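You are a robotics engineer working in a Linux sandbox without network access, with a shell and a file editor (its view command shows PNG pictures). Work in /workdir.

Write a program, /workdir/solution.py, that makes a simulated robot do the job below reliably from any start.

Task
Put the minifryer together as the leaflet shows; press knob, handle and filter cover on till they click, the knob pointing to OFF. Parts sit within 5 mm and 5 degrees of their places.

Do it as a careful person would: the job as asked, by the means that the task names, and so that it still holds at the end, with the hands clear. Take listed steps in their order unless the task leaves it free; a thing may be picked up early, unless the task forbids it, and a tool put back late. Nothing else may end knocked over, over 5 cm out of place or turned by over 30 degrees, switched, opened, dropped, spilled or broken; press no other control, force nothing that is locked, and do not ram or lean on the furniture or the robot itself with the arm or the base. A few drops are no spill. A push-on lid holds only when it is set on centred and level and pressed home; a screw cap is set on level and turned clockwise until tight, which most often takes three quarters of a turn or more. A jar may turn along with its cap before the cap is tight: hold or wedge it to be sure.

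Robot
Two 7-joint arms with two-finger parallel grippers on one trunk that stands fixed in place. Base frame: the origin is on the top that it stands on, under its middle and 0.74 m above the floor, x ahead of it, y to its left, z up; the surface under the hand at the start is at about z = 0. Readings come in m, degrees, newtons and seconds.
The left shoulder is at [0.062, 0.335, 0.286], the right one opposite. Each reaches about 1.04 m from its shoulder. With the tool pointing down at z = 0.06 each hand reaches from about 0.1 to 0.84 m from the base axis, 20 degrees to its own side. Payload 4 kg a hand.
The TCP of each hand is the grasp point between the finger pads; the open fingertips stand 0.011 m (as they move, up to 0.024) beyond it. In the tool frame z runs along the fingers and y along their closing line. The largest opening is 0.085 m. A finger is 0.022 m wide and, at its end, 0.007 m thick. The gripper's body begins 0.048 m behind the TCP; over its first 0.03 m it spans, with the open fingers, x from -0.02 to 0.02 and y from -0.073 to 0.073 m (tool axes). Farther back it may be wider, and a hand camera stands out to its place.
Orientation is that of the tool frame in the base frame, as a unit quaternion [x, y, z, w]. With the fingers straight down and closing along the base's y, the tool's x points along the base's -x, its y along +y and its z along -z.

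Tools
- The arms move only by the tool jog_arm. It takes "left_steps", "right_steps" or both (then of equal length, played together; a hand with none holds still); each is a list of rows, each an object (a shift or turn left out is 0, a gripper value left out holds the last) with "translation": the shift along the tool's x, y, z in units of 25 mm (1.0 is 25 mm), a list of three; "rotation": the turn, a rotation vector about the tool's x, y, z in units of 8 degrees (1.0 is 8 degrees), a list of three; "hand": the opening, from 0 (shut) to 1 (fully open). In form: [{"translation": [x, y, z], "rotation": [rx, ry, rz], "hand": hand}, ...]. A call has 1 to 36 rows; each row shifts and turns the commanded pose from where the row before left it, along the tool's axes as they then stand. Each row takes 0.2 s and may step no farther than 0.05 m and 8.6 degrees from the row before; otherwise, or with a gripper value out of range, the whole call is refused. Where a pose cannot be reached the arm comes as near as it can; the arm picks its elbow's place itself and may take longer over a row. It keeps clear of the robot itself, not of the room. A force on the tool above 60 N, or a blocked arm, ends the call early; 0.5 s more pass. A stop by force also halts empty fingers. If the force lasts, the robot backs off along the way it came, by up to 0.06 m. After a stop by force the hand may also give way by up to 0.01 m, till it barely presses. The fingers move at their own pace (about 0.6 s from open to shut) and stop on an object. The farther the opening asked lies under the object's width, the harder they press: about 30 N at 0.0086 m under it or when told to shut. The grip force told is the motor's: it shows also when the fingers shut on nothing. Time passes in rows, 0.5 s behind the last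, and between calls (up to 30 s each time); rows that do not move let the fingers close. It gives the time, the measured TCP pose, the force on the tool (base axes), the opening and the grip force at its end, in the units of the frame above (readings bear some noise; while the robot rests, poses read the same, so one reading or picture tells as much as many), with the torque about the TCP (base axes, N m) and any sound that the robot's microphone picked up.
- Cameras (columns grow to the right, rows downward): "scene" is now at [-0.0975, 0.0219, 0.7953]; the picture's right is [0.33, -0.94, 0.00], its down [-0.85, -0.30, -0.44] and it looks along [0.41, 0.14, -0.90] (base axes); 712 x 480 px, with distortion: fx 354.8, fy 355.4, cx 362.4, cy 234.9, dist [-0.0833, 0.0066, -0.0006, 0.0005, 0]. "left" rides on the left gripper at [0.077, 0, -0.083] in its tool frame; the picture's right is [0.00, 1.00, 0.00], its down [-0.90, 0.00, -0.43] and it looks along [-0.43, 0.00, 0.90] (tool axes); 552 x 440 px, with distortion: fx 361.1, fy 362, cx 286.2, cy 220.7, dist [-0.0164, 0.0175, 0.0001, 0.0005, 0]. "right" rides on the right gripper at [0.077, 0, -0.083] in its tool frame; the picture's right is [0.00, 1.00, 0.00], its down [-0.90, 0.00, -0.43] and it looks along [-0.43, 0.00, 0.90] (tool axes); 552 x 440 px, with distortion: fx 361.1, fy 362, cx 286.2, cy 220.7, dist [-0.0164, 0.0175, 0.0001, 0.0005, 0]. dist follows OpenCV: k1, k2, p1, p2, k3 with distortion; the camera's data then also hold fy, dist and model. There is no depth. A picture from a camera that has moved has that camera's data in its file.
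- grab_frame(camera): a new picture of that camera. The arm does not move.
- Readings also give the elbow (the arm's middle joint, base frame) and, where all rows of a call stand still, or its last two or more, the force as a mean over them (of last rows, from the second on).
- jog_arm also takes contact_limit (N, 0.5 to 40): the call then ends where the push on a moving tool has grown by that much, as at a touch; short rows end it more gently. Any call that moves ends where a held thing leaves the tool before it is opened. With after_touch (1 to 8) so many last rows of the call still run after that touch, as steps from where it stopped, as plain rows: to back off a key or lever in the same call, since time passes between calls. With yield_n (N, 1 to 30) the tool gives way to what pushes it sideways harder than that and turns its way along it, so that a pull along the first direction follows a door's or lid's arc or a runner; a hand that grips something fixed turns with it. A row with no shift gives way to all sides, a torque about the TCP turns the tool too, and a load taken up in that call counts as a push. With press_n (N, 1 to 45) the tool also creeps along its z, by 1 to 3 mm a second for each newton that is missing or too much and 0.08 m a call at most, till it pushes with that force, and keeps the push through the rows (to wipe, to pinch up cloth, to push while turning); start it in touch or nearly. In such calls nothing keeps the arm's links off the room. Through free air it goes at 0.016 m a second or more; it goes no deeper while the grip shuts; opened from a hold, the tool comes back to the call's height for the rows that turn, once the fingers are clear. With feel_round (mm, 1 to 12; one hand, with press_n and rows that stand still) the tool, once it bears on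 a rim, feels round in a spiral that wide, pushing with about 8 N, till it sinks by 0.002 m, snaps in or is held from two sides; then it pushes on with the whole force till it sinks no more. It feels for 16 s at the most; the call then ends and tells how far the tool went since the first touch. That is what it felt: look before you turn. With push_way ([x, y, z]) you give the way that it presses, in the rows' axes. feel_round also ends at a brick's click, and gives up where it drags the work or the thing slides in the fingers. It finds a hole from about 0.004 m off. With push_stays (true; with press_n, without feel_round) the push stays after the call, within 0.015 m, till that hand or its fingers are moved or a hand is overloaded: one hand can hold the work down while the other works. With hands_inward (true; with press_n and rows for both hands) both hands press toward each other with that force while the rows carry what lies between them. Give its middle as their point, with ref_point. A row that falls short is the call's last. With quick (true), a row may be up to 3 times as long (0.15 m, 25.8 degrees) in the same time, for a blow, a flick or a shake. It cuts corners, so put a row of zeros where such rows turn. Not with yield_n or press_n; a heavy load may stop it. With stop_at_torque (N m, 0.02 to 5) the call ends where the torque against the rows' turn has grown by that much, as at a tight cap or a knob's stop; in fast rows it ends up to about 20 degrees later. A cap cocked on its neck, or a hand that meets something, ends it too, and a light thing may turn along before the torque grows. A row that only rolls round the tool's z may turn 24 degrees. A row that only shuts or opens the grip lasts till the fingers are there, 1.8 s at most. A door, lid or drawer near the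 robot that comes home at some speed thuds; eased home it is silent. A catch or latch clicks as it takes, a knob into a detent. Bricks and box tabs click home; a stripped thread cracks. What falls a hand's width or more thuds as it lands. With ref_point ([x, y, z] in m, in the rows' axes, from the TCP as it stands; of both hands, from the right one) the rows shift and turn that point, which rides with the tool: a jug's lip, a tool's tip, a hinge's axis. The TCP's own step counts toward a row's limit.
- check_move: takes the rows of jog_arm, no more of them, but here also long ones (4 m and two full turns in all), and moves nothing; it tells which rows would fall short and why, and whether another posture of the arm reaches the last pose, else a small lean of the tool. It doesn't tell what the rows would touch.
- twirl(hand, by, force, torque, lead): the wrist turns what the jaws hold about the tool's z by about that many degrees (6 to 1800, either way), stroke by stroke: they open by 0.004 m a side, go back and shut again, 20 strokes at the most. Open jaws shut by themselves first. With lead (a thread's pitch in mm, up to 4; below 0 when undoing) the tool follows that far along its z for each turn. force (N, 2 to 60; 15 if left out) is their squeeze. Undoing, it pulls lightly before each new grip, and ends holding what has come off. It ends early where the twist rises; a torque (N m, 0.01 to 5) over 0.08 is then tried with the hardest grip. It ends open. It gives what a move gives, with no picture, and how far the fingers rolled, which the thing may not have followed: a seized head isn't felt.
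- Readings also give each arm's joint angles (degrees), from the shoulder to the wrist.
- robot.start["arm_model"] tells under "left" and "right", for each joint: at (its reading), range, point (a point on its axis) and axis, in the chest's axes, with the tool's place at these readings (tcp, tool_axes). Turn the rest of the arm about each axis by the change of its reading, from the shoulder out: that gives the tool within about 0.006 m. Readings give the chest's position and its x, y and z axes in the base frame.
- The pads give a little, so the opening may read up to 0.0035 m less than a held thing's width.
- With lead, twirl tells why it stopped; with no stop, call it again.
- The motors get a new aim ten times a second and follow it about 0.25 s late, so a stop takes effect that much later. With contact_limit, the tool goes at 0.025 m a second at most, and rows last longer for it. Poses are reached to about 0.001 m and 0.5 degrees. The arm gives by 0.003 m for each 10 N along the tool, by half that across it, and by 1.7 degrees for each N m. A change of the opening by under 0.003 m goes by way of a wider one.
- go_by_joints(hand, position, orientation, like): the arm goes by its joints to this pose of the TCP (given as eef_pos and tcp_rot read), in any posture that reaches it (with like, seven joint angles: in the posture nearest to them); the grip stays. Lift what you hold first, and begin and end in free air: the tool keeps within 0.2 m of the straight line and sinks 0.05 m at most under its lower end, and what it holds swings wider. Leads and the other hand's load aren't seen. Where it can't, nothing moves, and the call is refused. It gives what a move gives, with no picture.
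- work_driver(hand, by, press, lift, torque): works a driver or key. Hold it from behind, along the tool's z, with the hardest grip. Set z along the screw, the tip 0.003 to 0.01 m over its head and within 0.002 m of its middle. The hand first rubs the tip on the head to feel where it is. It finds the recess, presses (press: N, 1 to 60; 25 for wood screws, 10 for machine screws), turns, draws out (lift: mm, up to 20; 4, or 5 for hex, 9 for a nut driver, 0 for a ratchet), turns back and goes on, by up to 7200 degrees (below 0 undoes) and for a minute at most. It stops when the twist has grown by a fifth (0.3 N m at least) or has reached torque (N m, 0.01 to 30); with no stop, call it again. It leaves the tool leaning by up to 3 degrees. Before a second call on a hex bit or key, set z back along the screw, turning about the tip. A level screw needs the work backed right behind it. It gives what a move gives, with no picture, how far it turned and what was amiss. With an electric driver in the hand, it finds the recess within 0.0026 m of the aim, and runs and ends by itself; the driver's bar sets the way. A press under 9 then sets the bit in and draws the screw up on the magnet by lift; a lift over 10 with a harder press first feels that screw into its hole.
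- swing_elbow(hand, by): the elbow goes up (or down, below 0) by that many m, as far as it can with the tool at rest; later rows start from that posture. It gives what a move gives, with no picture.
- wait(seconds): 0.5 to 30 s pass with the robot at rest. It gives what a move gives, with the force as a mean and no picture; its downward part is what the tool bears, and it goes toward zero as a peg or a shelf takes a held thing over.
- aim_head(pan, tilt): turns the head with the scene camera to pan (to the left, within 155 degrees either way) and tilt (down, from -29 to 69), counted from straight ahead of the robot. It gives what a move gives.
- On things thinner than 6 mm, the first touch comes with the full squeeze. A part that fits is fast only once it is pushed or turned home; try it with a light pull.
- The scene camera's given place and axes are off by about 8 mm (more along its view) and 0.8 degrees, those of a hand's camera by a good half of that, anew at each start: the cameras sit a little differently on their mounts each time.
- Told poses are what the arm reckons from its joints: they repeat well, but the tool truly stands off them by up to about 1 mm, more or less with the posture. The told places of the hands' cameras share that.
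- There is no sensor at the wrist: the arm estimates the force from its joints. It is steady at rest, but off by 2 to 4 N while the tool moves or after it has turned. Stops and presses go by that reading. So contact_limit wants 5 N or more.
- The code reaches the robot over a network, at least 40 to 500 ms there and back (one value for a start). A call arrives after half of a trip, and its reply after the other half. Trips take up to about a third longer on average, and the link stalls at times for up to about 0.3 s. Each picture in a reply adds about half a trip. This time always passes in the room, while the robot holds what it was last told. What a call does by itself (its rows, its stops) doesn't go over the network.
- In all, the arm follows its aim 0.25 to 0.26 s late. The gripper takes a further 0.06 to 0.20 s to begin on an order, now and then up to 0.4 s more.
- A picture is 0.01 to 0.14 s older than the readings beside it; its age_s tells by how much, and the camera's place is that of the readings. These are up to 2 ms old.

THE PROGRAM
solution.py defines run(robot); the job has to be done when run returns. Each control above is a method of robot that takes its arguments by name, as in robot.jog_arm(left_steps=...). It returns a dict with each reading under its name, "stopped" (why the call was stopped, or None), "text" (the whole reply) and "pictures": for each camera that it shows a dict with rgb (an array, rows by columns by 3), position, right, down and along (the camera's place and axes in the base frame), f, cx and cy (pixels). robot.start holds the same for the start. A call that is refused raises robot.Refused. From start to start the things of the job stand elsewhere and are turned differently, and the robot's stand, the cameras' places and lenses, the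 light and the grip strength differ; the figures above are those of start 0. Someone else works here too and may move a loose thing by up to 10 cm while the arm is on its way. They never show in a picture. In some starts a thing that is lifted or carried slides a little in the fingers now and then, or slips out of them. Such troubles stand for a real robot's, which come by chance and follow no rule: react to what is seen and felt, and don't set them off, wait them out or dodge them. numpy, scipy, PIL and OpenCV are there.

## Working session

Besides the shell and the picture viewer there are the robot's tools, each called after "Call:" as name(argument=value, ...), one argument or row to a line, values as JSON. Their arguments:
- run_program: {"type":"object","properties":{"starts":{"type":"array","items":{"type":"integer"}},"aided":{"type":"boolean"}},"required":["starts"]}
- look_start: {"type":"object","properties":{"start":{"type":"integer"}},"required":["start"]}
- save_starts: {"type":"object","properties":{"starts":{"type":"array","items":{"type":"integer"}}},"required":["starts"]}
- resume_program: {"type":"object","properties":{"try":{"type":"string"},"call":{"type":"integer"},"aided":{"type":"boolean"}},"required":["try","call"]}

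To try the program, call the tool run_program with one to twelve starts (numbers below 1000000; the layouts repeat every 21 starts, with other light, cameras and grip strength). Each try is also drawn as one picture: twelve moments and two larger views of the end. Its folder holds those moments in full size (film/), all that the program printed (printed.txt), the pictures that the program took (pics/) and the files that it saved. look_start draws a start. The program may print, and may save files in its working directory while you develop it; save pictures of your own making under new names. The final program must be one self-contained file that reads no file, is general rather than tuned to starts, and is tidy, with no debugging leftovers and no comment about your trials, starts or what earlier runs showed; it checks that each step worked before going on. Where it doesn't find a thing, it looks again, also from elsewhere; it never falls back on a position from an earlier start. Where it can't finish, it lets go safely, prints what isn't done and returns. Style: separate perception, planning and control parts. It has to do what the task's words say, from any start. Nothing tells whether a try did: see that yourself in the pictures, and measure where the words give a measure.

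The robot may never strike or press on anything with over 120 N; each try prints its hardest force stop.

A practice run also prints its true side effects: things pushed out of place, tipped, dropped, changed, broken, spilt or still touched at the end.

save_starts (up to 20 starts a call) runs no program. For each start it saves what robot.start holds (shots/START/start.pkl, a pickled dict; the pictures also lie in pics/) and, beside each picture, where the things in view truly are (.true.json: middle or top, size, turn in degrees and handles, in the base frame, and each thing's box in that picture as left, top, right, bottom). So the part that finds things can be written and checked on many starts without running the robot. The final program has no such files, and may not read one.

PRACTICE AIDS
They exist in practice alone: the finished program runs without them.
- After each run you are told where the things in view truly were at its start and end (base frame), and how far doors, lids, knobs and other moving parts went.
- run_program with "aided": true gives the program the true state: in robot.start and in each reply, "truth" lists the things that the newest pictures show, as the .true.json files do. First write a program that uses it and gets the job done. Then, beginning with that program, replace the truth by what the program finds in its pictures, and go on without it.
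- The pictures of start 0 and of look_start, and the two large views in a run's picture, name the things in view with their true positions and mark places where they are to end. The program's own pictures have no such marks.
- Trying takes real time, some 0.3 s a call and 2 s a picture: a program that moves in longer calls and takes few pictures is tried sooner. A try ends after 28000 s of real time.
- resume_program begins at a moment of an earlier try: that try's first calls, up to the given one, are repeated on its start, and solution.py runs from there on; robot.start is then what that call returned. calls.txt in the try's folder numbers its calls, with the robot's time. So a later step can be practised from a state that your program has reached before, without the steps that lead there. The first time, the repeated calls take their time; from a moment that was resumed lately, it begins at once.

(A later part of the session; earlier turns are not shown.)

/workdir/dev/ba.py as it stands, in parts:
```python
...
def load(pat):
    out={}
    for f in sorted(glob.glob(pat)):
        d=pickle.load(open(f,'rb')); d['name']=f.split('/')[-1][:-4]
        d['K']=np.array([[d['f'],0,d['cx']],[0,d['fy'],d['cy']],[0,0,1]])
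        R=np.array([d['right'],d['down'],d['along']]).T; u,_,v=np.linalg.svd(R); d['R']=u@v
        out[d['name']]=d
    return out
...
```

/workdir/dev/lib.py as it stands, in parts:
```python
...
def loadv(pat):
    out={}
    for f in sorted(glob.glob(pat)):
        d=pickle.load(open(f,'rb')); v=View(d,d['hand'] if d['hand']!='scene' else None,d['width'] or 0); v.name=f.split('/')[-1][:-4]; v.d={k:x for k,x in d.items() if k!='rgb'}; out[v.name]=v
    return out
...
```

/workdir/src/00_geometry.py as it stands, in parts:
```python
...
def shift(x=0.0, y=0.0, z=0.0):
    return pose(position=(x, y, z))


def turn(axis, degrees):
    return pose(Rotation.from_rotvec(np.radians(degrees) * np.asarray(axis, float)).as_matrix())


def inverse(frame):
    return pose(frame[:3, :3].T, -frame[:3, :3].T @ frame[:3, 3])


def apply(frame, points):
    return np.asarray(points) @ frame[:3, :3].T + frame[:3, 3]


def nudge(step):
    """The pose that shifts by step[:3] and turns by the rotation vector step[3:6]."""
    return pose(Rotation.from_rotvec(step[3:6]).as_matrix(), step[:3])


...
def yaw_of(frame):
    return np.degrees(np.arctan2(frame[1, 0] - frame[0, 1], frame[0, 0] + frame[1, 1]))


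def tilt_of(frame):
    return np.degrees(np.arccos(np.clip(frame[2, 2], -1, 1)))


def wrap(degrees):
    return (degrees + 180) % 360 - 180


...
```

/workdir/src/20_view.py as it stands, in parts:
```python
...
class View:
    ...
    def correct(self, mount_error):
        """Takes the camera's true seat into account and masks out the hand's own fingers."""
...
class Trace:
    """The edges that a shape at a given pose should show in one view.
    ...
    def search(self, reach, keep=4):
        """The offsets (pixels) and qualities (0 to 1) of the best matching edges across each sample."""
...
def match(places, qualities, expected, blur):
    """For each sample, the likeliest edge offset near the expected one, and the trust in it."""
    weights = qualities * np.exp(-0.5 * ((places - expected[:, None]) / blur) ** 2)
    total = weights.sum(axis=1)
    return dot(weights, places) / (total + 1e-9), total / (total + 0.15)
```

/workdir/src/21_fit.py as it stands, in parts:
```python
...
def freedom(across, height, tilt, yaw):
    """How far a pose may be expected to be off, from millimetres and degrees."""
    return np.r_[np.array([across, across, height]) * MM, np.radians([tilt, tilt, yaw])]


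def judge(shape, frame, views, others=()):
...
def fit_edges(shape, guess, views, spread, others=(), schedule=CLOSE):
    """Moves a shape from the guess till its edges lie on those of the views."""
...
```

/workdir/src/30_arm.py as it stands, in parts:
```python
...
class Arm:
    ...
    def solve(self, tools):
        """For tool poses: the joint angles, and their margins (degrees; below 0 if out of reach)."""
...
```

```bash
cd /workdir && cat dev/lib.py dev/base0.py dev/exp1.py dev/survey_collect.py dev/mont.py
```

```text
import glob,pickle,sys,os,re,time
def source(maxn='99'):
    return ''.join(open(f).read() for f in sorted(glob.glob('/workdir/src/*.py')) if os.path.basename(f)[:2]<=maxn)
for _f in sorted(glob.glob('/workdir/src/*.py')): exec(compile(open(_f).read(),_f,'exec'))
np.set_printoptions(suppress=True,linewidth=200)
def loadv(pat):
    out={}
    for f in sorted(glob.glob(pat)):
        d=pickle.load(open(f,'rb')); v=View(d,d['hand'] if d['hand']!='scene' else None,d['width'] or 0); v.name=f.split('/')[-1][:-4]; v.d={k:x for k,x in d.items() if k!='rgb'}; out[v.name]=v
    return out
def draw(view,traces,scale=2,crop=True,gam=0.7,size=None,label=''):
    im=(255*(view.rgb[:,:,::-1]/255)**gam).astype('u1')
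    px=np.concatenate([t.pixels for t in traces]) if traces else np.zeros((0,2))
    lo=np.array([0,0]);hi=np.array(im.shape[1::-1])
    if crop and len(px): lo=np.maximum(px.min(0)-15,0).astype(int);hi=np.minimum(px.max(0)+15,hi).astype(int)
    if size: scale=size/max(hi-lo)
    im=cv2.resize(im[lo[1]:hi[1],lo[0]:hi[0]],None,fx=scale,fy=scale,interpolation=cv2.INTER_CUBIC)
    for t in traces:
        if not len(t.index): continue
        o,w=match(*t.search(3),np.zeros(len(t.index)),0.8)
        for p,k in zip(t.pixels,w):
            cv2.circle(im,tuple(np.round(((p-lo+.5)*scale-.5)*8).astype(int).tolist()),8,(0,255,0) if k>.5 else (255,0,255),-1,cv2.LINE_AA,3)
    if view.hand: im=im[::-1,::-1].copy()
    cv2.putText(im,label or getattr(view,'name',''),(2,11),0,.4,(0,255,255))
    return im
def sheet(f,ims,cols):
    rr=[]
    for k in range(0,len(ims),cols):
        r=ims[k:k+cols];H=max(i.shape[0] for i in r); rr.append(np.hstack([cv2.copyMakeBorder(i,0,H-i.shape[0],0,2,0) for i in r]))
    W=max(i.shape[1] for i in rr); cv2.imwrite(f,np.vstack([cv2.copyMakeBorder(i,0,2,0,W-i.shape[1],0) for i in rr]))
def ortho(view,T,ax,c,u,v,s=3,gam=0.6,g=10):
    U,W=np.meshgrid(np.arange(u[0],u[1],1/s),np.arange(v[1],v[0],-1/s))
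    P=np.zeros(U.shape+(3,)); a,b=[i for i in range(3) if i!=ax]; P[...,a]=U;P[...,b]=W;P[...,ax]=c
    im=cv2.remap((255*(view.rgb[:,:,::-1]/255)**gam).astype('u1'),view.project(apply(T,P*MM))[0].astype('f4'),None,cv2.INTER_CUBIC)
    ov=im.copy()
    for k in range(-300,300,g):
        cv2.line(ov,(int((k-u[0])*s),0),(int((k-u[0])*s),9999),(0,255,0),1); cv2.line(ov,(0,int((v[1]-k)*s)),(9999,int((v[1]-k)*s)),(0,255,0),1)
    im=cv2.addWeighted(im,.75,ov,.25,0)
    for k in range(-300,300,2*g):
        cv2.putText(im,str(k),(int((k-u[0])*s)+1,10),0,.35,(0,0,255)); cv2.putText(im,str(k),(0,int((v[1]-k)*s)-1),0,.35,(0,0,255))
    return im
def zoom(view,p,half,s,gam=.7):
    c=view.project(np.array(p))[0]; M=np.array([[-s,0,s*(c[0]+half)],[0,-s,s*(c[1]+half)]])
    return cv2.warpAffine((255*(view.rgb[:,:,::-1]/255)**gam).astype('u1'),M,(int(2*half*s),)*2,flags=cv2.INTER_CUBIC)
import numpy as np, cv2, pickle, os, time
from scipy.spatial.transform import Rotation as Rot
def Rz(d): return Rot.from_euler('z',d,degrees=True).as_matrix()
def Ry(d): return Rot.from_euler('y',d,degrees=True).as_matrix()
def Rx(d): return Rot.from_euler('x',d,degrees=True).as_matrix()
DOWN=np.diag([-1.,1,-1])
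CAMP=np.array([0.077,0,-0.083]); CAMA=np.array([-0.4315,0,0.9021])
class Bot:
    def __init__(s,robot):
        s.r=robot; s.last=robot.start
    def pose(s,h):
        return np.array(s.last[h+'_eef_pos']),Rot.from_quat(s.last[h+'_tcp_rot']).as_matrix()
    def rows(s,p0,R0,p1,R1,step=0.04,ang=8.0,hand=None):
        rv=Rot.from_matrix(R0.T@R1).as_rotvec()
        n=max(1,int(np.ceil(np.linalg.norm(p1-p0)/step)),int(np.ceil(np.degrees(np.linalg.norm(rv))/ang)))
        rows=[];R=R0
        for i in range(n):
            r={'translation':list(map(float,R.T@(p1-p0)/n/0.025)),'rotation':list(map(float,np.degrees(rv)/n/8))}
            if hand is not None: r['hand']=hand
            rows.append(r); R=R@Rot.from_rotvec(rv/n).as_matrix()
        return rows
    def move(s,h,p1,R1=None,step=0.04,hand=None,**kw):
        p0,R0=s.pose(h); p1=np.array(p1,float)
        if R1 is None: R1=R0
        rows=s.rows(p0,R0,p1,R1,step,hand=hand)
        for i in range(0,len(rows),36):
            s.last=s.r.jog_arm(**{h+'_steps':rows[i:i+36]},**kw)
            if s.last['stopped']: print('STOP',s.last['stopped'][:70]); break
        p,R=s.pose(h)
        if np.linalg.norm(p-p1)>0.003: print(h,'move',p1.round(4),'err',(1000*(p-p1)).round(1))
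        return s.last
    def view(s,h,target,dist,R):
        cam=np.array(target)-R@CAMA*dist
        s.move(h,cam-R@CAMP,R)
        return s.r.grab_frame(camera=h)
    def snap(s,h,tag):
        r=s.r.grab_frame(camera=h)
        d=dict(r['pictures'][h]); d['tool']=s.pose(h) if h!='scene' else None; d['truth']=r.get('truth'); d['hand']=h; d['width']=s.last.get(h+'_width')
        d['q']=s.last.get(h+'_joint angles')
        os.makedirs('v',exist_ok=True)
        pickle.dump(d,open(f'v/{tag}.pkl','wb')); cv2.imwrite(f'v/{tag}.png',d['rgb'][:,:,::-1])
        return d
    def hview(s,h,target,dist,R,tag):
        p=np.array(target)-R@CAMA*dist-R@CAMP
        p0,R0=s.pose(h)
        if p0[2]<0.3: s.move(h,[p0[0],p0[1],0.33])
        try:
            s.last=s.r.go_by_joints(hand=h,position=[p[0],p[1],max(p[2],0.33)],orientation=list(Rot.from_matrix(R).as_quat()))
        except s.r.Refused as e:
            print('refused',tag,e); return
        s.move(h,p,R)
        s.last=s.r.wait(seconds=0.5)
        return s.snap(h,tag)
    def grip(s,h,v):
        s.last=s.r.jog_arm(**{h+'_steps':[{'hand':v},{},{}]})
        print('grip',v,s.last[h+'_width'],s.last[h+'_finger_force'],s.last[h+'_wrist_force'],s.last[h+'_torque'])
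    def gj(s,h,p,R,like=None):
        try:
            kw={'like':like} if like else {}
            s.last=s.r.go_by_joints(hand=h,position=list(map(float,p)),orientation=list(Rot.from_matrix(R).as_quat()),**kw); return True
        except s.r.Refused as e:
            print('refused',e)
import sys; sys.path.insert(0,'/workdir/dev')
from lib import *
from base0 import Bot,DOWN,Rz,Ry,Rx
mounts=pickle.load(open('/workdir/dev/mounts7.pkl','rb'))
NAMES={'housing':('minifryer housing',-4.5,62),'pan':('oil pan',0,50),'head':('control head',76.5,77),'basket':('small fry basket',28.5,52),'lid':('minifryer lid',0,26),'filter':('grease filter',0,4.5),'knob':('heat knob',0,11),'handle':('basket handle',36.5,9),'cover':('filter cover',0,6.5)}
SH={k:globals()[k+'_shape']() for k in NAMES}
D=pose(DOWN)
class Exp(Bot):
    def __init__(s,r):
        super().__init__(r); s.T={}; s.n=0; s.truth(r.start.get('truth'))
    def truth(s,tr):
        for t in tr or []:
            for k,(n,y,z) in NAMES.items():
                if t['name']==n: s.T[k]=shift(*t['centre'])@turn(Z,t['yaw'])@shift(0,y*MM,-z*MM); s.T[k,'tilt']=t['tilt']
    def look(s,h,tag):
        s.last=s.r.wait(seconds=0.5); s.n+=1
        d=s.snap(h,f'{s.n:02d}_{tag}'); s.truth(d['truth']); v=View(d,h,d['width']); v.correct(nudge(mounts[h])); return v
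    def tool(s,h): p,R=s.pose(h); return pose(R,p)
    def mv(s,h,T,**k): return s.move(h,T[:3,3],T[:3,:3],**k)
    def up(s,T,z): T=T.copy();T[2,3]=z;return T
    def fit(s,k,T,v,sp,oth=()):
        f=fit_edges(SH[k],T,[v],sp,oth); d=step_between(T,f.frame); print('fit',k,round(f.score,2),f.count,(d[:3]*1e3).round(1),np.degrees(d[3:]).round(1)); return f.frame
    def say(s,h): print('   ',{k:v for k,v in s.last.items() if k.startswith(h+'_') and 'joint' not in k and 'elbow' not in k and 'rot' not in k or not k.startswith(('left','right','chest','head','text','truth','pict','stopped'))})
    def pick(s,h,k,G,w):
        P=s.T[k]@G
        s.gj(h,s.up(P,0.33)[:3,3],P[:3,:3]); s.grip(h,w); s.mv(h,shift(z=0.07)@P); v=s.look(h,k+'_pre'); T=s.fit(k,s.T[k],v,freedom(1,.1,.1,1)); P=T@G
        s.mv(h,P,step=0.01); s.grip(h,0); v=s.look(h,k+'_grip'); T=s.fit(k,T,v,freedom(1,.5,1,1)); I=inverse(s.tool(h))@T
        s.mv(h,shift(z=0.04)@P,step=0.01); v=s.look(h,k+'_lift'); T=s.fit(k,s.tool(h)@I,v,freedom(2,2,5,2)); s.say(h); print('tilt',s.T[k,'tilt'])
        I=inverse(s.tool(h))@T; s.mv(h,s.up(P,0.33),step=0.025); return I
    def carry(s,h,P):
        s.gj(h,s.up(P,0.33)[:3,3],P[:3,:3])
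    def rel(s,k,to='housing'):
        d=step_between(s.T[to],s.T[k]); print('REL',k,to,(d[:3]*1e3).round(1),np.degrees(d[5]).round(1),s.T[k,'tilt'])
    def place(s,h,k,I,goal,w,hover,press=0):
        s.carry(h,goal@inverse(I)); s.mv(h,shift(z=hover)@goal@inverse(I),step=0.02); v=s.look(h,k+'_hover')
        I=inverse(s.tool(h))@s.fit(k,s.tool(h)@I,v,freedom(2,2,5,2)); s.mv(h,shift(z=hover)@goal@inverse(I))
        s.mv(h,shift(z=-0.006)@goal@inverse(I),step=0.005,contact_limit=8); s.say(h); s.look(h,k+'_touch'); s.rel(k)
        print('depth',(s.tool(h)@I)[2,3]-goal[2,3])
        if press:
            s.last=s.r.jog_arm(**{h+'_steps':[{}]*8},press_n=press); s.say(h); s.look(h,k+'_press'); s.rel(k); print('depth',(s.tool(h)@I)[2,3]-goal[2,3])
        s.grip(h,w); s.say(h); s.mv(h,shift(z=0.07)@s.tool(h),step=0.01); v=s.look(h,k+'_done'); s.rel(k)
        T=s.fit(k,s.T[k],v,freedom(1,.5,.3,1)); s.mv(h,s.up(s.tool(h),0.34)); s.look(h,k+'_far'); return T
def grasp(x,y,ztip,w,yaw): return shift(x*MM,y*MM,ztip*MM+fingertip(w*MM))@turn(Z,yaw)@D
import sys; sys.path.insert(0,'/workdir/dev')
from exp1 import *
TOUR=[(.36,.30,.42,80,15),(.40,.10,.40,30,-5),(.33,.15,.42,-90,0),(.36,.25,.42,180,-10),(.48,.32,.40,125,15)]
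def run(robot):
    b=Exp(robot); s=robot.start; ch=pose(np.array(s['chest axes']).T,s['chest position'])
    def go(h,i):
        sg=1 if h=='left' else -1; x,y,z,a,l=TOUR[i]
        T=shift(x,sg*y,z)@turn(Z,sg*a)@turn(Y,180-l); q,m=Arm(s['arm_model'][h],ch).solve([T])
        b.gj(h,T[:3,3],T[:3,:3],like=q[0].tolist())
        if b.last['stopped']: print(b.last['stopped'])
        e=abs(np.array(b.last[h+'_joint angles'])-q[0]).max()
        if e>10: print(h,i,q[0].round(),b.last[h+'_joint angles'])
        b.last=robot.wait(seconds=0.5); b.snap(h,f'{h}{i}')
    go('left',0);go('right',0); b.snap('scene','scene0')
    for h in ('left','right'):
        for i in range(1,5): go(h,i)
    pickle.dump({k:v for k,v in s.items() if k!='pictures'},open('start.pkl','wb'))
import sys,cv2,numpy as np
# mont.py out cols scale rot files...
out,cols,scale,rot=sys.argv[1],int(sys.argv[2]),float(sys.argv[3]),int(sys.argv[4])
ims=[]
for f in sys.argv[5:]:
    i=cv2.imread(f)
    if rot: i=i[::-1,::-1].copy()
    i=cv2.resize(i,None,fx=scale,fy=scale,interpolation=cv2.INTER_CUBIC if scale>1 else cv2.INTER_AREA)
    cv2.putText(i,f.split('/')[-1][:-4],(3,13),0,0.45,(0,255,255),1)
    ims.append(i)
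H=max(i.shape[0] for i in ims);W=max(i.shape[1] for i in ims)
ims=[cv2.copyMakeBorder(i,0,H-i.shape[0],0,W-i.shape[1],0) for i in ims]
while len(ims)%cols: ims.append(ims[0]*0)
cv2.imwrite(out,np.vstack([np.hstack(ims[i:i+cols]) for i in range(0,len(ims),cols)]))
```

```bash
cd /workdir && cat dev/dims.py dev/ba.py; ls runs | head -80; ls runs/014_start42 runs/014_start42/v
```

```text
# joint fit of model dimensions (float literals of src/11_parts.py), part poses, camera mounts, per-view errors
import sys; sys.path.insert(0,'/workdir/dev')
from lib import *
import scipy.sparse as sp
SRC='/workdir/src/11_parts.py'
class Model:
    def __init__(s,name):
        s.name=name; s.src=re.search(r'def %s_shape.*?return shape\n'%name,open(SRC).read(),re.S).group(0)
        s.parts=re.split(r'(?<![\w.])(-?\d+\.\d+)',s.src); s.x=np.array([float(v) for v in s.parts[1::2]]); s.x0=s.x.copy()
    def text(s,x,fmt='%.6f'):
        p=list(s.parts); p[1::2]=[fmt%v if not isinstance(v,str) else v for v in x]; return ''.join(p)
    def build(s,x):
        g=dict(globals()); exec(s.text(x),g); return g[s.name+'_shape']()
def solve(models,inst,mounts,sched,prior=2.0,vsig=(0.0004,0.0008)):
    # inst: list of dict(name,T,views,z,sig); views have .key (mount key)
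    views={id(v):v for i in inst for v in i['views']}
    for v in views.values():
        if not hasattr(v,'err'): v.err=np.zeros(6)
    col={};n=0
    for k,m in models.items(): col[k]=n;n+=len(m.x)
    for j in range(len(inst)): col['i',j]=n;n+=6
    for k in mounts: col['m',k]=n;n+=6
    for k in views: col['v',k]=n;n+=6
    for reach,blur,free in sched:
        for v in views.values(): v.correct(nudge(mounts[v.key])@nudge(v.err))
        H=np.zeros((n,n));g=np.zeros(n);stat={}
        sh={k:m.build(m.x) for k,m in models.items()};ds={}
        for k,m in models.items():
            ds[k]=[]
            for j in range(len(m.x)):
                for e in (1e-3,-1e-3):
                    s2=m.build(m.x+e*np.eye(len(m.x))[j])
                    if len(s2.edges['kind'])==len(sh[k].edges['kind']): break
                else: s2=sh[k]
                ds[k].append((s2,e))
        for j,i in enumerate(inst):
            k=i['name']
            for v in i['views']:
                t=Trace(v,sh[k],i['T'],[(sh[o['name']],o['T']) for o in inst if o is not i and o['scene']==i['scene']])
                if len(t.index)<5: continue
                o,w=match(*t.search(reach),np.zeros(len(t.index)),blur)
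                eye=apply(inverse(i['T']),v.pose[:3,3])
                Jd=np.array([dot(s2.contours(eye)[0][t.index]-t.points,t.jacobian[:,:3])/e for s2,e in ds[k]]).T
                Jd=np.where(abs(Jd)>100,0,Jd)
                C=inverse(v.pose)@i['T']; pc=apply(C,t.points); push=t.jacobian[:,:3]@C[:3,:3].T; Jc=-np.c_[push,np.cross(pc,push)]
                J=np.c_[Jd*free,t.jacobian,Jc,Jc]; c=np.r_[col[k]+np.arange(Jd.shape[1]),col['i',j]+np.arange(6),col['m',v.key]+np.arange(6),col['v',id(v)]+np.arange(6)]
                H[np.ix_(c,c)]+=J.T@(J*(w*t.weight)[:,None]);g[c]+=J.T@(w*o*t.weight)
                stat.setdefault(k,[]).append(np.c_[o,w])
        def pri(c,val,sig):
            c=c+np.arange(len(val));H[c,c]+=1/np.square(sig);g[c]-=val/np.square(sig)
        for k,m in models.items(): pri(col[k],m.x-m.x0,prior)
        for j,i in enumerate(inst): pri(col['i',j],step_between(i['T0'],i['T']),i['sig'])
        for k in mounts: pri(col['m',k],mounts[k],np.array([.01]*3+[.02]*3))
        for k,v in views.items(): pri(col['v',k],v.err,np.repeat(vsig,3))
        d=np.linalg.solve(H,g)
        for k,m in models.items(): m.x=m.x+d[col[k]:col[k]+len(m.x)]
        for j,i in enumerate(inst): i['T']=i['T']@nudge(d[col['i',j]:][:6])
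        for k in mounts: mounts[k]=mounts[k]+d[col['m',k]:][:6]
        for k,v in views.items(): v.err=v.err+d[col['v',k]:][:6]
    sd=np.sqrt(np.diag(np.linalg.inv(H)))
    for k,m in models.items():
        m.sd=sd[col[k]:col[k]+len(m.x)]
        if k in stat: a=np.concatenate(stat[k]); print(k,len(a),'inl',(a[:,1]>.5).mean().round(2),'rms',np.sqrt((a[:,0]**2*a[:,1]).sum()/a[:,1].sum()).round(2))
    for k in mounts: print(k,(mounts[k][:3]*1e3).round(2),np.degrees(mounts[k][3:]).round(3))
    e=np.array([v.err for v in views.values()]).std(0); print('view err',(e[:3]*1e3).round(2),np.degrees(e[3:]).round(3))
    for v in views.values(): v.correct(nudge(mounts[v.key])@nudge(v.err))
def write(models):
    s=open(SRC).read()
    for m in models.values(): s=s.replace(m.src,m.text(m.x,'%.1f'))
    open(SRC,'w').write(s)
if __name__=='__main__':
    V={**loadv('/workdir/runs/004_start7/v/*.pkl')}
    for p in ('handle','cover','knob'): V.update(loadv(f'/workdir/runs/005_start7/v/{p}*.pkl'))
    for v in V.values(): v.key=v.hand
    mounts={k:x[:6] for k,x in pickle.load(open('/workdir/runs/004_start7/cal.pkl','rb')).items()}
    POSE={'housing':([.392,.118,0],-95,-4.5),'pan':([.239,.54,.008],109,0),'head':([.489,-.317,.008],12,76.5),'basket':([.447,.386,.008],-176,28.5),'lid':([.435,-.101,.008],-90,0),'filter':([.29,-.041,.008],164,0),'knob':([.355,-.331,.008],97,0),'handle':([.202,.34,.008],168,36.5),'cover':([.159,.043,0],163,0)}
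    models={k:Model(k) for k in POSE};inst=[]
    for k,(p,y,o) in POSE.items():
        T=shift(*p)@turn(Z,y)@shift(0,o*MM,0)
        ex={'handle':('pan','housing'),'knob':('head',),'lid':('filter','housing'),'cover':('filter',),'filter':('lid',)}.get(k,())
        inst.append(dict(name=k,T=T,T0=T,scene=0,views=[v for n,v in V.items() if n.startswith((k,)+ex)],sig=np.array([.001,.001,.0002,.002,.002,.01])))
    X5=loadv('/workdir/runs/005_start7/v/in_*_1.pkl'); X5.update(loadv('/workdir/runs/007_start7/v/1[12]_head*.pkl'))
    for j,(n,k,G) in enumerate((('in_head_1','head',(0,0,.142)),('11_head_lift','head',(0,0,.138)),('12_head_hover','head',(0,0,.138)),('in_lid_1','lid',(0,-.008,.054)),('in_knob_1','knob',(0,0,.034)),('in_cover_1','cover',(0,0,.021)))):
        v=X5[n];v.key=v.hand;T=v.tool@inverse(shift(*G)@turn(Z,180*(k=='lid'))@turn(Y,180)); v.correct(nudge(mounts[v.key])); T=fit_edges(models[k].build(models[k].x),T,[v],freedom(1,1,1,1),schedule=WIDE).frame
        inst.append(dict(name=k,T=T,T0=T,scene=j+1,views=[v],sig=freedom(2,2,1,1)))
    def inh(f,k,G,sc):
        v=list(loadv(f).values())[0]; v.key=v.hand; v.correct(nudge(mounts[v.key])); T=v.tool@inverse(G)
        T=fit_edges(models[k].build(models[k].x),T,[v],freedom(1,.2,.3,1),schedule=WIDE).frame
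        inst.append(dict(name=k,T=T,T0=T,scene=sc,views=[v],sig=freedom(2,.5,.5,1)))
    def grasp(x,y,ztip,w,yaw): return shift(x*MM,y*MM,ztip*MM+fingertip(w*MM))@turn(Z,yaw)@turn(Y,180)
    inh('/workdir/runs/011_start7/v/*handle_lift.pkl','handle',grasp(0,-3,3,26,-90),20)
    inh('/workdir/runs/011_start7/v/31_basket_lift.pkl','basket',grasp(0,-74,81,22,-90),21)
    inh('/workdir/runs/009_start7/v/*filter_lift.pkl','filter',grasp(0,0,2,37,0),22)
    inh('/workdir/runs/008_start7/v/*knob_lift.pkl','knob',grasp(0,0,11,12,0),23)
    A=list(loadv('/workdir/runs/012_start7/v/[as]*.pkl').values()); H=inst[0]['T']
    for v in A: v.key=v.hand
    for k,p in (('housing',(0,0,0)),('pan',(-.6,.4,21)),('head',(.7,113.5,28)),('basket',(-1.6,-6.3,35)),('knob',(.5,113,175))):
        T=H@shift(*np.array(p)*MM); inst.append(dict(name=k,T=T,T0=T,scene=30,views=A,sig=freedom(1,.5,.4,1)))
    solve(models,inst,mounts,[(6,2.5,0),(5,1.5,0),(4,1.5,1),(4,1.5,1),(4,1.2,1),(3,1,1),(3,.8,1),(3,.8,1)])
    for k,m in models.items(): print(k,' '.join('%.1f>%.1f(%.1f)'%a for a in zip(m.x0,m.x,m.sd)))
    for i in inst:
        s=step_between(i['T0'],i['T']);print(i['name'],(s[:3]*1e3).round(1),np.degrees(s[3:]).round(2))
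    sh={k:m.build(m.x) for k,m in models.items()}
    ims={i['name']:[draw(v,[Trace(v,sh[i['name']],i['T'])],size=400) for v in i['views'] if v.name.startswith(i['name'])] for i in inst[:9]}
    sheet('/tmp/a.png',sum([ims[k][:3]+ims[k][-1:] for k in ('housing','pan','head','basket')],[]),4)
    sheet('/tmp/b.png',sum([ims[k][:3]+ims[k][-1:] for k in ('lid','filter','knob','handle','cover')],[]),4)
    pickle.dump(mounts,open('/workdir/dev/mounts7.pkl','wb'))
    if 'w' in sys.argv: write(models)
import numpy as np, cv2, pickle, glob, sys
from scipy.spatial.transform import Rotation as Rot
from scipy.optimize import least_squares
def load(pat):
    out={}
    for f in sorted(glob.glob(pat)):
        d=pickle.load(open(f,'rb')); d['name']=f.split('/')[-1][:-4]
        d['K']=np.array([[d['f'],0,d['cx']],[0,d['fy'],d['cy']],[0,0,1]])
        R=np.array([d['right'],d['down'],d['along']]).T; u,_,v=np.linalg.svd(R); d['R']=u@v
        out[d['name']]=d
    return out
def calib(views,intr=False,verbose=True):
    sift=cv2.SIFT_create(contrastThreshold=0.015,enable_precise_upscale=True)
    for d in views:
        if 'kp' in d: continue
        g=cv2.cvtColor(d['rgb'],cv2.COLOR_RGB2GRAY)
        k,de=sift.detectAndCompute(g,None); d['kp']=np.array([x.pt for x in k]); d['de']=de; d['sz']=np.array([x.size for x in k])
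        d['n']=np.c_[cv2.undistortPoints(d['kp'][:,None],d['K'],d['dist'])[:,0],np.ones(len(k))]
    I=[];J=[];A=[];B=[]
    bf=cv2.BFMatcher()
    for i,a in enumerate(views):
        for j,b in enumerate(views[:i]):
            for m in bf.knnMatch(a['de'],b['de'],k=2):
                if m[0].distance<0.75*m[1].distance and a['sz'][m[0].queryIdx]<12 and b['sz'][m[0].trainIdx]<12 and np.linalg.norm(a['kp'][m[0].queryIdx]-b['kp'][m[0].trainIdx])>3:
                    I.append(i);J.append(j);A.append(a['n'][m[0].queryIdx]);B.append(b['n'][m[0].trainIdx])
    I,J,A,B=map(np.array,(I,J,A,B))
    Rs=np.array([d['R'] for d in views]);Ps=np.array([d['position'] for d in views])
    def res(x,full=False):
        R=Rs@Rot.from_rotvec(x[3:6]).as_matrix(); P=Ps+Rs@x[:3]
        s=np.array([1+x[6],1+x[6],1]); o=np.array([x[7],x[8],0])
        a=np.einsum('nij,nj->ni',R[I],A*s+o);b=np.einsum('nij,nj->ni',R[J],B*s+o)
        n=np.cross(a,b);nn=np.linalg.norm(n,axis=1);t=P[J]-P[I]
        da=np.einsum('ni,ni->n',np.cross(t,b),n)/nn**2;db=np.einsum('ni,ni->n',np.cross(t,a),n)/nn**2
        e=np.einsum('ni,ni->n',t,n)/nn/np.hypot(da,db)*360
        return (e,da,db) if full else e
    x=np.zeros(9); e,da,db=res(x,True); ok=(abs(e)<25)&(da>0.1)&(db>0.1)&(da<1.2)&(db<1.2)
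    I,J,A,B=I[ok],J[ok],A[ok],B[ok]
    pr=np.array([.01]*3+[.02]*3+[.01 if intr else 1e-6]*3)
    for sc in (5,2,0.7,0.3):
        r=least_squares(lambda x:np.r_[res(x),0.3*x/pr],x,loss='cauchy',f_scale=sc,x_scale=pr);x=r.x
    e=res(x); sd=np.sqrt(np.diag(np.linalg.pinv(r.jac.T@r.jac,rcond=1e-15)))*0.3
    if verbose: print(len(e),'inl',(abs(e)<1).sum(),'med',np.median(abs(e)).round(2),'t',(x[:3]*1e3).round(2),'r',np.degrees(x[3:6]).round(3),'k',(x[6:]*360).round(2),'sd',(sd[:3]*1e3).round(2),np.degrees(sd[3:6]).round(3),(sd[6:]*360).round(2))
    return x
if __name__=='__main__':
    V=load(sys.argv[1]+'/v/*.pkl'); out={}
    for h in ('left','right'):
        vs=[d for d in V.values() if d['hand']==h]
        if not vs: continue
        for d in vs[:3]:
            p,R=d['tool']; print(R.T@(d['position']-p),np.degrees(Rot.from_matrix(R.T@d['R']).as_rotvec()))
        out[h]=calib(vs); calib(vs,True); calib(vs[:len(vs)//2]); calib(vs[len(vs)//2:])
    pickle.dump(out,open(sys.argv[1]+'/cal.pkl','wb'))
003_start4
004_start7
005_start7
006_start7
007_start7
008_start7
009_start7
010_start7
011_start7
012_start7
013_start7
014_start42
014_start43
014_start52
014_start53
015_start44
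015_start45
015_start46
015_start47
015_start48
015_start49
015_start50
015_start51
015_start54
015_start55
015_start56
015_start57
016_start58
016_start59
016_start60
016_start61
016_start62
runs/014_start42:
calls.txt
film
film.png
pics
printed.txt
solution.py
start.pkl
v

runs/014_start42/v:
left0.pkl
left0.png
left1.pkl
left1.png
left2.pkl
left2.png
left3.pkl
left3.png
left4.pkl
left4.png
right0.pkl
right0.png
right1.pkl
right1.png
right2.pkl
right2.png
right3.pkl
right3.png
right4.pkl
right4.png
scene0.pkl
scene0.png
```

View /workdir/start0/pics/000_scene.png

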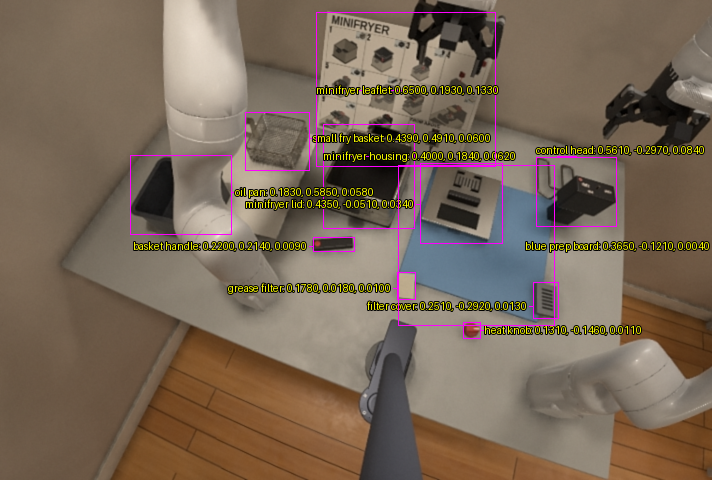

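```bash
cd /workdir && python dev/mont.py /tmp/a.png 4 0.85 1 runs/014_start42/v/left*.png runs/014_start42/v/right*.png && python -c "
import pickle
d=pickle.load(open('runs/014_start42/v/left0.pkl','rb')); print(d.keys()); print(d['truth'][0])
s=pickle.load(open('runs/014_start42/start.pkl','rb')); print(s.keys()); print(s['arm_model']['left'])"
```

```text
dict_keys(['position', 'right', 'down', 'along', 'f', 'cx', 'cy', 'fy', 'dist', 'model', 'age_s', 'rgb', 'tool', 'truth', 'hand', 'width', 'q'])
{'name': 'minifryer housing', 'centre': [0.4, 0.184, 0.062], 'size': [0.172, 0.265, 0.124], 'yaw': -90.0, 'tilt': 0, 'foot_top_z': [0.0, 0.124]}
dict_keys(['stopped', 'text', 't', 'left_eef_pos', 'left_tcp_rot', 'left_wrist_force', 'left_torque', 'left_width', 'left_finger_force', 'left_joint angles', 'left_elbow', 'right_eef_pos', 'right_tcp_rot', 'right_wrist_force', 'right_torque', 'right_width', 'right_finger_force', 'right_joint angles', 'right_elbow', 'chest position', 'chest axes', 'head pan, tilt', 'truth', 'arm_model'])
{'at': [15.1, 36.95, -30.33, 56.63, 17.63, 90.3, 139.8], 'range': [[-175.0, 175.0], [-126.0, 126.0], [-175.0, 175.0], [2.0, 145.0], [-175.0, 175.0], [-117.0, 117.0], [-175.0, 175.0]], 'point': [[0.06, 0.33, -0.1283], [0.0614, 0.3352, 0.0], [0.1851, 0.3084, 0.1682], [0.3033, 0.2708, 0.3382], [0.459, 0.1321, 0.3415], [0.5399, 0.0638, 0.3422], [0.5399, 0.0634, 0.1747]], 'axis': [[0.0, 0.0, -1.0], [0.2605, 0.9655, 0.0], [0.5803, -0.1566, 0.7992], [0.6145, 0.7282, -0.3035], [0.7655, -0.6434, 0.0064], [0.6434, 0.7656, -0.0007], [0.0004, -0.0013, -1.0]], 'slides': [False, False, False, False, False, False, False], 'tcp': [0.54, 0.0633, 0.0327], 'tool_axes': [[-1.0, -0.0026, -0.0004], [-0.0026, 1.0, -0.0013], [0.0004, -0.0013, -1.0]]}
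```

View /tmp/a.png

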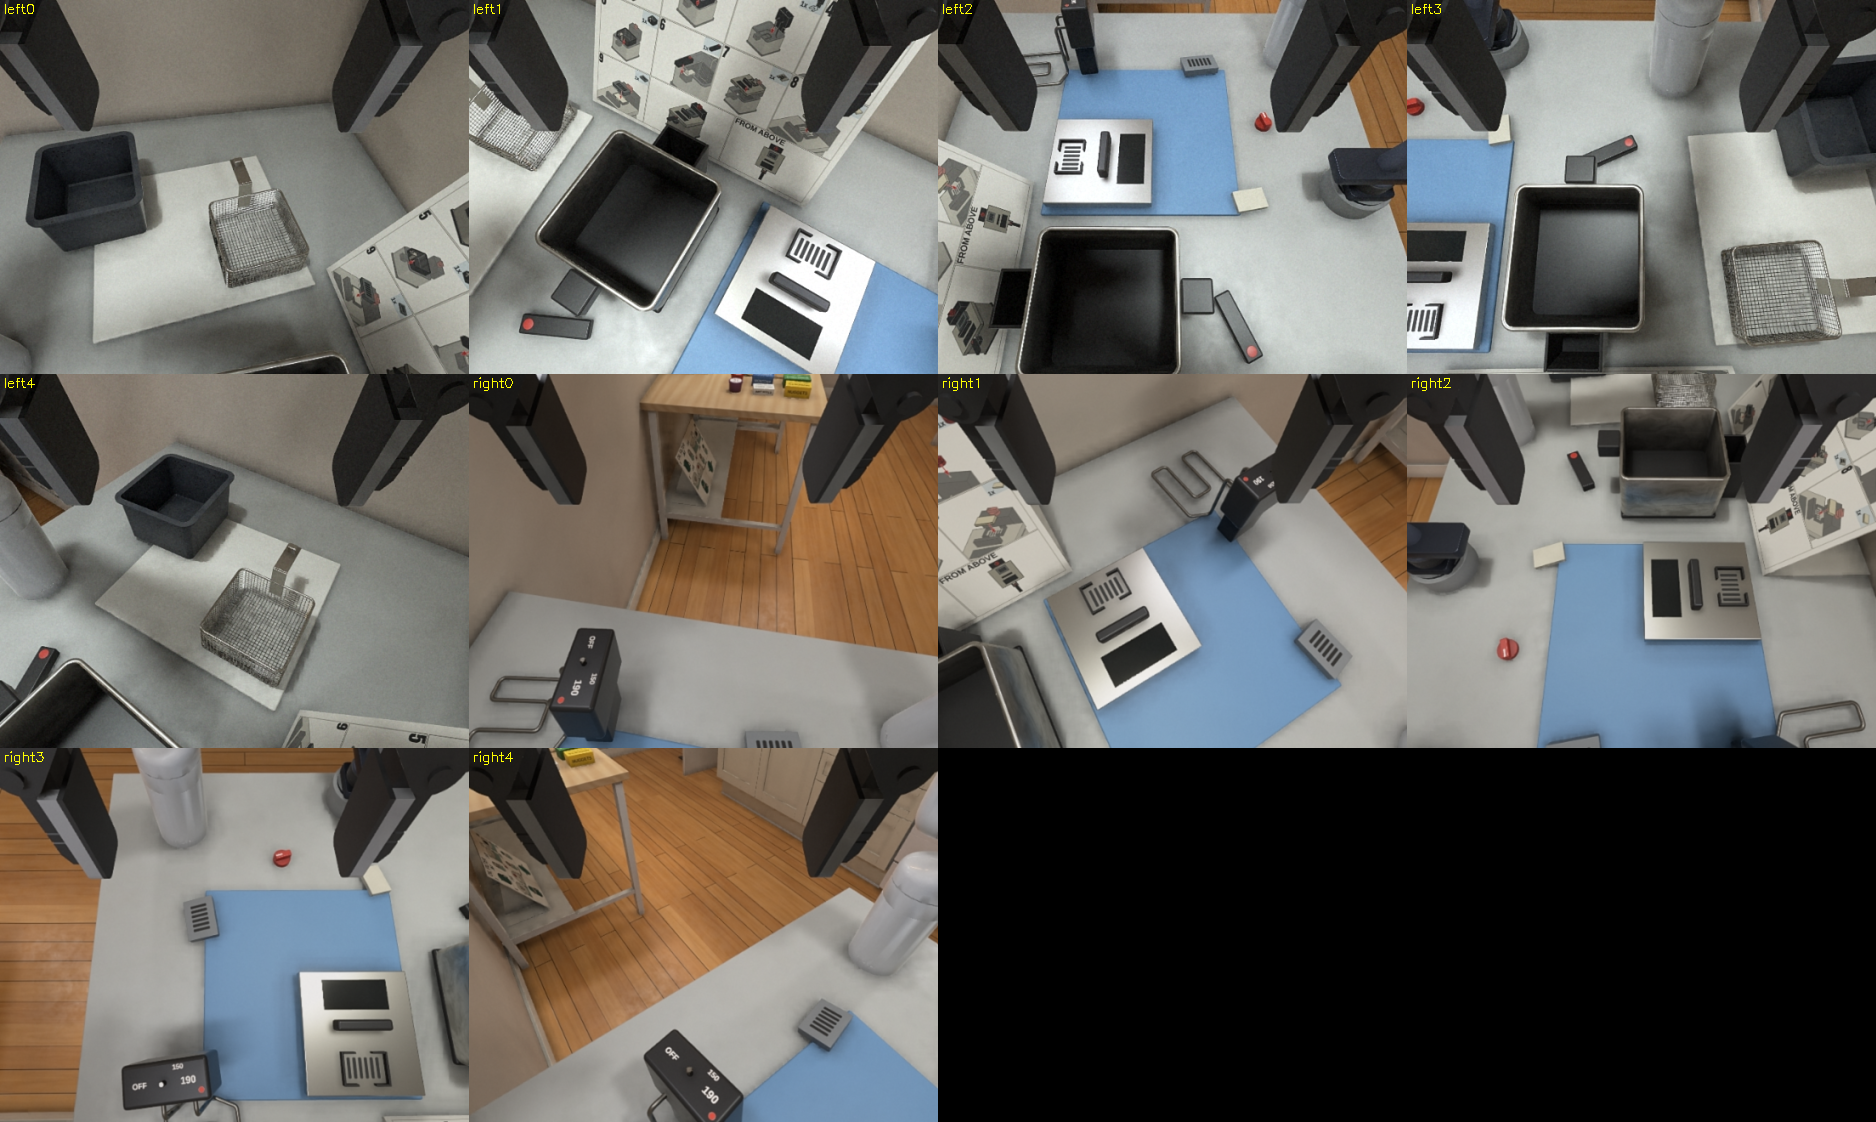

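```bash
cd /workdir && cat > src/22_calibrate.py <<'EOF'
MOUNT_SPREAD = freedom(6, 6, 0.7, 0.7)
ARM_SPREAD = freedom(0.35, 0.35, 0.03, 0.03)  # how far the told pose of a single picture is off


def calibrate(views, things, mounts, schedule=CLOSE):
    """Fits the cameras' mount errors and the poses of things, given as (shape, pose), to the views.

    Returns the new poses and mount errors.
    """
    hands = list(mounts)
    spread = np.concatenate([MOUNT_SPREAD] * len(hands) + [ARM_SPREAD] * len(views) + [freedom(10, 10, 5, 5)] * len(things))
    state = np.zeros((len(spread) // 6, 6))
    mount_errors, view_errors, steps = np.split(state, [len(hands), len(hands) + len(views)])
    mount_errors[:] = list(mounts.values())
    for reach, blur in schedule:
        placed = [(shape, frame @ nudge(step)) for (shape, frame), step in zip(things, steps)]
        terms = []
        for v, view in enumerate(views):
            hand = hands.index(view.hand)
            view.correct(nudge(mount_errors[hand] + view_errors[v]))
            for t, (shape, frame) in enumerate(placed):
                trace = Trace(view, shape, frame, placed[:t] + placed[t + 1:])
                if len(trace.index) >= 10:
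                    local = inverse(view.pose) @ frame
                    push = trace.jacobian[:, :3] @ local[:3, :3].T
                    camera = -np.c_[push, np.cross(apply(local, trace.points), push)]
                    blocks = np.array([hand, len(hands) + v, len(hands) + len(views) + t])
                    columns = (6 * blocks[:, None] + np.arange(6)).ravel()
                    terms.append((columns, np.c_[camera, camera, trace.jacobian], trace.weight, trace.search(reach)))
        change = np.zeros(len(spread))
        for tolerance in blur * np.linspace(1.3, 0.9, 6):
            normal, pull = np.diag(spread ** -2), -state.ravel() / spread ** 2
            for columns, jacobian, weight, found in terms:
                offsets, trust = match(*found, jacobian @ change[columns], tolerance)
                weighted = jacobian.T * trust * weight / max(blur, 1.0) ** 2
                normal[np.ix_(columns, columns)] += weighted @ jacobian
                pull[columns] += weighted @ offsets
            change = np.linalg.solve(normal, pull)
        state += change.reshape(-1, 6)
    for view, error in zip(views, view_errors):
        view.correct(nudge(mount_errors[hands.index(view.hand)] + error))
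    return [frame @ nudge(step) for (_, frame), step in zip(things, steps)], dict(zip(hands, mount_errors))


EOF
cat > dev/surv.py <<'EOF'
import sys; sys.path.insert(0,'/workdir/dev')
from lib import *
NAMES={'housing':('minifryer housing',-4.5,62),'pan':('oil pan',0,50),'head':('control head',76.5,77),'basket':('small fry basket',28.5,52),'lid':('minifryer lid',0,26),'filter':('grease filter',0,4.5),'knob':('heat knob',0,11),'handle':('basket handle',36.5,9),'cover':('filter cover',0,6.5)}
SH={k:globals()[k+'_shape']() for k in NAMES}
def truth_poses(tr,T=None,tilt=None):
    T={} if T is None else T; tilt={} if tilt is None else tilt
    for t in tr or []:
        for k,(n,y,z) in NAMES.items():
            if t['name']==n: T[k]=shift(*t['centre'])@turn(Z,t['yaw'])@shift(0,y*MM,-z*MM); tilt[k]=t['tilt']
    return T,tilt
def centre(k,T): return apply(T,np.array([0,-NAMES[k][1],NAMES[k][2]])*MM)
def load_survey(n):
    d=glob.glob(f'/workdir/runs/01[456]_start{n}')[0]
    V=list(loadv(d+'/v/[lr]*.pkl').values()); T={};tilt={}
    for v in V: truth_poses(v.d['truth'],T,tilt)
    return V,T,tilt
EOF
cat > dev/t_cal.py <<'EOF'
from surv import *
out={};E={k:[] for k in NAMES}
for n in range(42,63):
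    V,T,tilt=load_survey(n); t0=time.time()
    m={h:np.zeros(6) for h in ('left','right')}
    big=['housing','lid']
    P,m=calibrate(V,[(SH[k],T[k]) for k in big],m,WIDE[:1]+WIDE)
    F=dict(T);F.update(zip(big,P))
    for k in NAMES: F[k]=fit_edges(SH[k],F[k],V,freedom(5,5,8,3),[(SH[o],F[o]) for o in F if o!=k],CLOSE).frame
    P,m=calibrate(V,[(SH[k],F[k]) for k in NAMES],m,FINE+FINE[-1:]); F=dict(zip(NAMES,P))
    e={k:(centre(k,F[k])-centre(k,T[k]))*1e3 for k in NAMES}; me=np.median(list(e.values()),axis=0)
    for k in NAMES: E[k].append(np.r_[e[k]-me,wrap(yaw_of(F[k])-yaw_of(T[k])),tilt_of(F[k])-tilt[k]])
    sc=[judge(SH[k],F[k],V,[(SH[o],F[o]) for o in F if o!=k]).score for k in NAMES]
    print(n,round(time.time()-t0,1),me.round(1),[np.r_[x[:3]*1e3,np.degrees(x[3:])].round(1) for x in m.values()],np.round(sc,2))
    out[n]=(F,m)
for k in NAMES: print(k,np.median(E[k],0).round(1),np.std(E[k],0).round(1),np.abs(E[k]).max(0).round(1))
pickle.dump(out,open('/workdir/dev/survey_fit.pkl','wb'))
EOF
cd dev && python t_cal.py | sed 's/array//g'
```

```text
42 3.4 [-0.3 -0.4 -0. ] [([-3.3,  3.4,  8.4,  0.2,  0.1, -0.2]), ([-0.5, -0.7,  1.2, -0.2, -0. ,  0. ])] [0.72 0.74 0.7  0.62 0.89 0.68 0.72 0.93 0.83]
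43 3.4 [-0.2 -1.1  0.8] [([ 1.5,  3.8,  0.7,  0.2,  0.1, -0.3]), ([ 4.8, -3.9, -2.2, -0.2, -0.1,  0.3])] [0.79 0.79 0.65 0.61 0.91 0.68 0.65 0.92 0.88]
44 3.3 [ 0.4 -0.4  0.1] [([-0. , -2.9, -3.7, -0.2,  0.2,  0.9]), ([ 0.3, -4.8, -3.2, -0. ,  0.4,  0.2])] [0.74 0.81 0.66 0.61 0.89 0.75 0.78 0.95 0.88]
45 3.1 [-0.6 -0.6 -0.8] [([ 4.5, -4. , -6.8, -0.5,  0.4, -0.7]), ([ 0.5, -0. ,  0.6, -0.1, -0. , -0.1])] [0.72 0.78 0.68 0.63 0.91 0.71 0.74 0.96 0.87]
46 3.2 [ 0.8 -0.7 -1.5] [([ 2.8,  0.1, -4.3,  0.5,  0. ,  0.3]), ([ 7.4, -0.2, -6.1, -0.3,  0.1, -0.2])] [0.74 0.72 0.66 0.6  0.89 0.78 0.75 0.92 0.87]
47 3.4 [-0.1  0.1  1.2] [([-3.6, -2.5,  3.4, -0.4,  0.3,  0.2]), ([ 0.9, -6.9, -0.3,  0. ,  0.1,  0.2])] [0.74 0.84 0.66 0.6  0.92 0.76 0.69 0.92 0.83]
48 2.1 [ 0.2 -0.4  0.6] [([ 5.7, -0.5,  1.5, -0.6,  0. , -0.4]), ([-2.1, -2.3,  8.2, -0.2,  0.3,  0.2])] [0.75 0.65 0.67 0.59 0.9  0.74 0.71 0.95 0.88]
49 2.8 [-0.2  0.3 -0.4] [([ 0.9,  1.1, -2. , -0.4,  0.1,  0. ]), ([-2.2,  0.7, -4.7, -0.2,  0.4,  0.2])] [0.75 0.72 0.67 0.63 0.89 0.76 0.71 0.95 0.9 ]
50 3.4 [ 0.4  0.8 -0.1] [([ 2. , -1.1,  3. , -0.2, -0.1,  0.1]), ([-3.5,  3.8,  1.9,  0.1, -0.2, -0.3])] [0.73 0.76 0.64 0.6  0.91 0.77 0.73 0.86 0.89]
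51 3.3 [ 0.6 -0.2  0.5] [([ 4.6,  2.6, -5.9,  0. ,  0.5, -0.4]), ([-2.1, -1.1,  0.9,  0. , -0.1,  0.5])] [0.73 0.75 0.63 0.6  0.9  0.71 0.72 0.85 0.86]
52 3.3 [ 0.4 -0.3  0.1] [([-0.8, -4.3, -2.5,  0.3, -0.2,  0.1]), ([-0.8, -3.7, -7.6, -0.8,  0.5,  0.1])] [0.72 0.8  0.7  0.58 0.87 0.78 0.71 0.82 0.85]
53 3.3 [-0.4  0.6  2.2] [([-1.1,  5.1,  1.5,  0.2,  0. ,  0.3]), ([ 0.8,  1.4, -0.3, -0.1, -0.1, -0.2])] [0.67 0.72 0.63 0.63 0.86 0.69 0.69 0.95 0.79]
54 3.5 [-0.8 -0.   1.5] [([ 0.3,  5.7, -8.8,  0. , -0.1,  0.1]), ([3.2, 0.2, 5.2, 0.3, 0.1, 0.1])] [0.74 0.8  0.67 0.63 0.9  0.75 0.62 0.94 0.86]
55 3.3 [ 0.6 -0.6  0. ] [([-0.1, -2.2, -1.7, -0.2,  0. ,  0.2]), ([ 0.8, -2.5, -2. , -0.1, -0.2, -0.2])] [0.73 0.71 0.65 0.63 0.89 0.79 0.74 0.92 0.87]
56 3.7 [ 0.3 -0.7  0.7] [([ 0.6,  1. ,  4. , -0.1, -0.5, -0.2]), ([-9.6,  1.6, -7.4, -0. , -0.1,  0.2])] [0.74 0.81 0.66 0.63 0.92 0.7  0.79 0.9  0.88]
57 3.3 [0.  0.3 1.2] [([-1.3, -4.2, 13.2,  0.3, -0.6, -0.3]), ([ 4.2, -6. , -3.6,  0.1,  0.5,  0.2])] [0.75 0.7  0.63 0.62 0.84 0.7  0.68 0.88 0.87]
58 3.2 [-0.3 -0.9  0.2] [([-0.2,  6.2,  3.3,  0.5, -0.3, -0.4]), ([-0.1, -1.7,  3.9, -0.2,  0.3, -0.5])] [0.74 0.69 0.67 0.58 0.86 0.75 0.76 0.95 0.86]
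59 3.3 [-0.3 -0.6  0.2] [([ 2.1,  2.9, -1.8,  0. , -0. ,  0.1]), ([ 0.7, -2.9, -0.7, -0.4,  0.5, -0.2])] [0.72 0.8  0.66 0.63 0.92 0.75 0.73 0.76 0.91]
60 3.4 [0.1 0.2 0.4] [([-3.6,  3.8,  8.2,  0.4, -0.2, -0.2]), ([ 8. , -1.2,  5.5, -0. ,  0.3,  0.4])] [0.75 0.74 0.67 0.61 0.91 0.76 0.7  0.97 0.84]
61 3.2 [0.5 0.  0.3] [([ 1.8, -1.4,  9.3, -0.3, -0.1, -0.2]), ([ 0.8, -2.2,  1.3,  0.2, -0.1,  0.4])] [0.71 0.81 0.63 0.64 0.89 0.71 0.72 0.96 0.86]
62 3.2 [ 1.  -0.4 -0.5] [([ 1.1, -7.8, 10.5,  0.1,  0.5, -0.2]), ([-1.5, -3.6,  4.4, -0.1,  0.6, -0.3])] [0.7  0.81 0.62 0.66 0.9  0.69 0.76 0.94 0.84]
housing [ 0.3  0.   1.  -0.   0.5] [0.3 0.5 0.6 0.2 0.6] [1.  1.9 2.1 0.5 2.8]
pan [-0.5  1.  -0.2  0.1  0.3] [1.  1.  0.7 0.3 0.3] [2.9 3.  1.6 0.5 0.7]
head [-0.  -0.1  0.6 -0.   0.2] [1.  0.7 0.5 0.4 0.4] [3.  1.6 1.7 0.9 0.6]
basket [-0.2 -0.6  1.4 -0.1  0.7] [0.8 1.2 0.8 0.4 0.5] [1.8 3.1 2.9 1.  2.3]
lid [ 0.1  0.  -0.3 -0.   0.2] [0.3 0.3 0.4 0.2 0.2] [0.9 0.8 1.6 0.6 0.5]
filter [-0.3 -0.1 -0.7  0.1  0.5] [0.5 0.5 0.9 0.5 0.9] [1.2 2.1 3.2 1.1 3.4]
knob [ 0.  -0.1  0.1 -0.1  1.2] [0.6 0.5 0.6 2.4 1.1] [ 2.   1.4  1.5 10.   5.6]
handle [0.1 0.1 0.  0.  1.4] [0.6 0.5 0.4 0.3 0.9] [1.1 1.2 0.8 0.9 3.6]
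cover [ 0.1  0.1 -0.9 -0.   0.3] [0.5 0.5 0.6 0.5 0.6] [2.3 1.1 2.  1.1 1.6]
```

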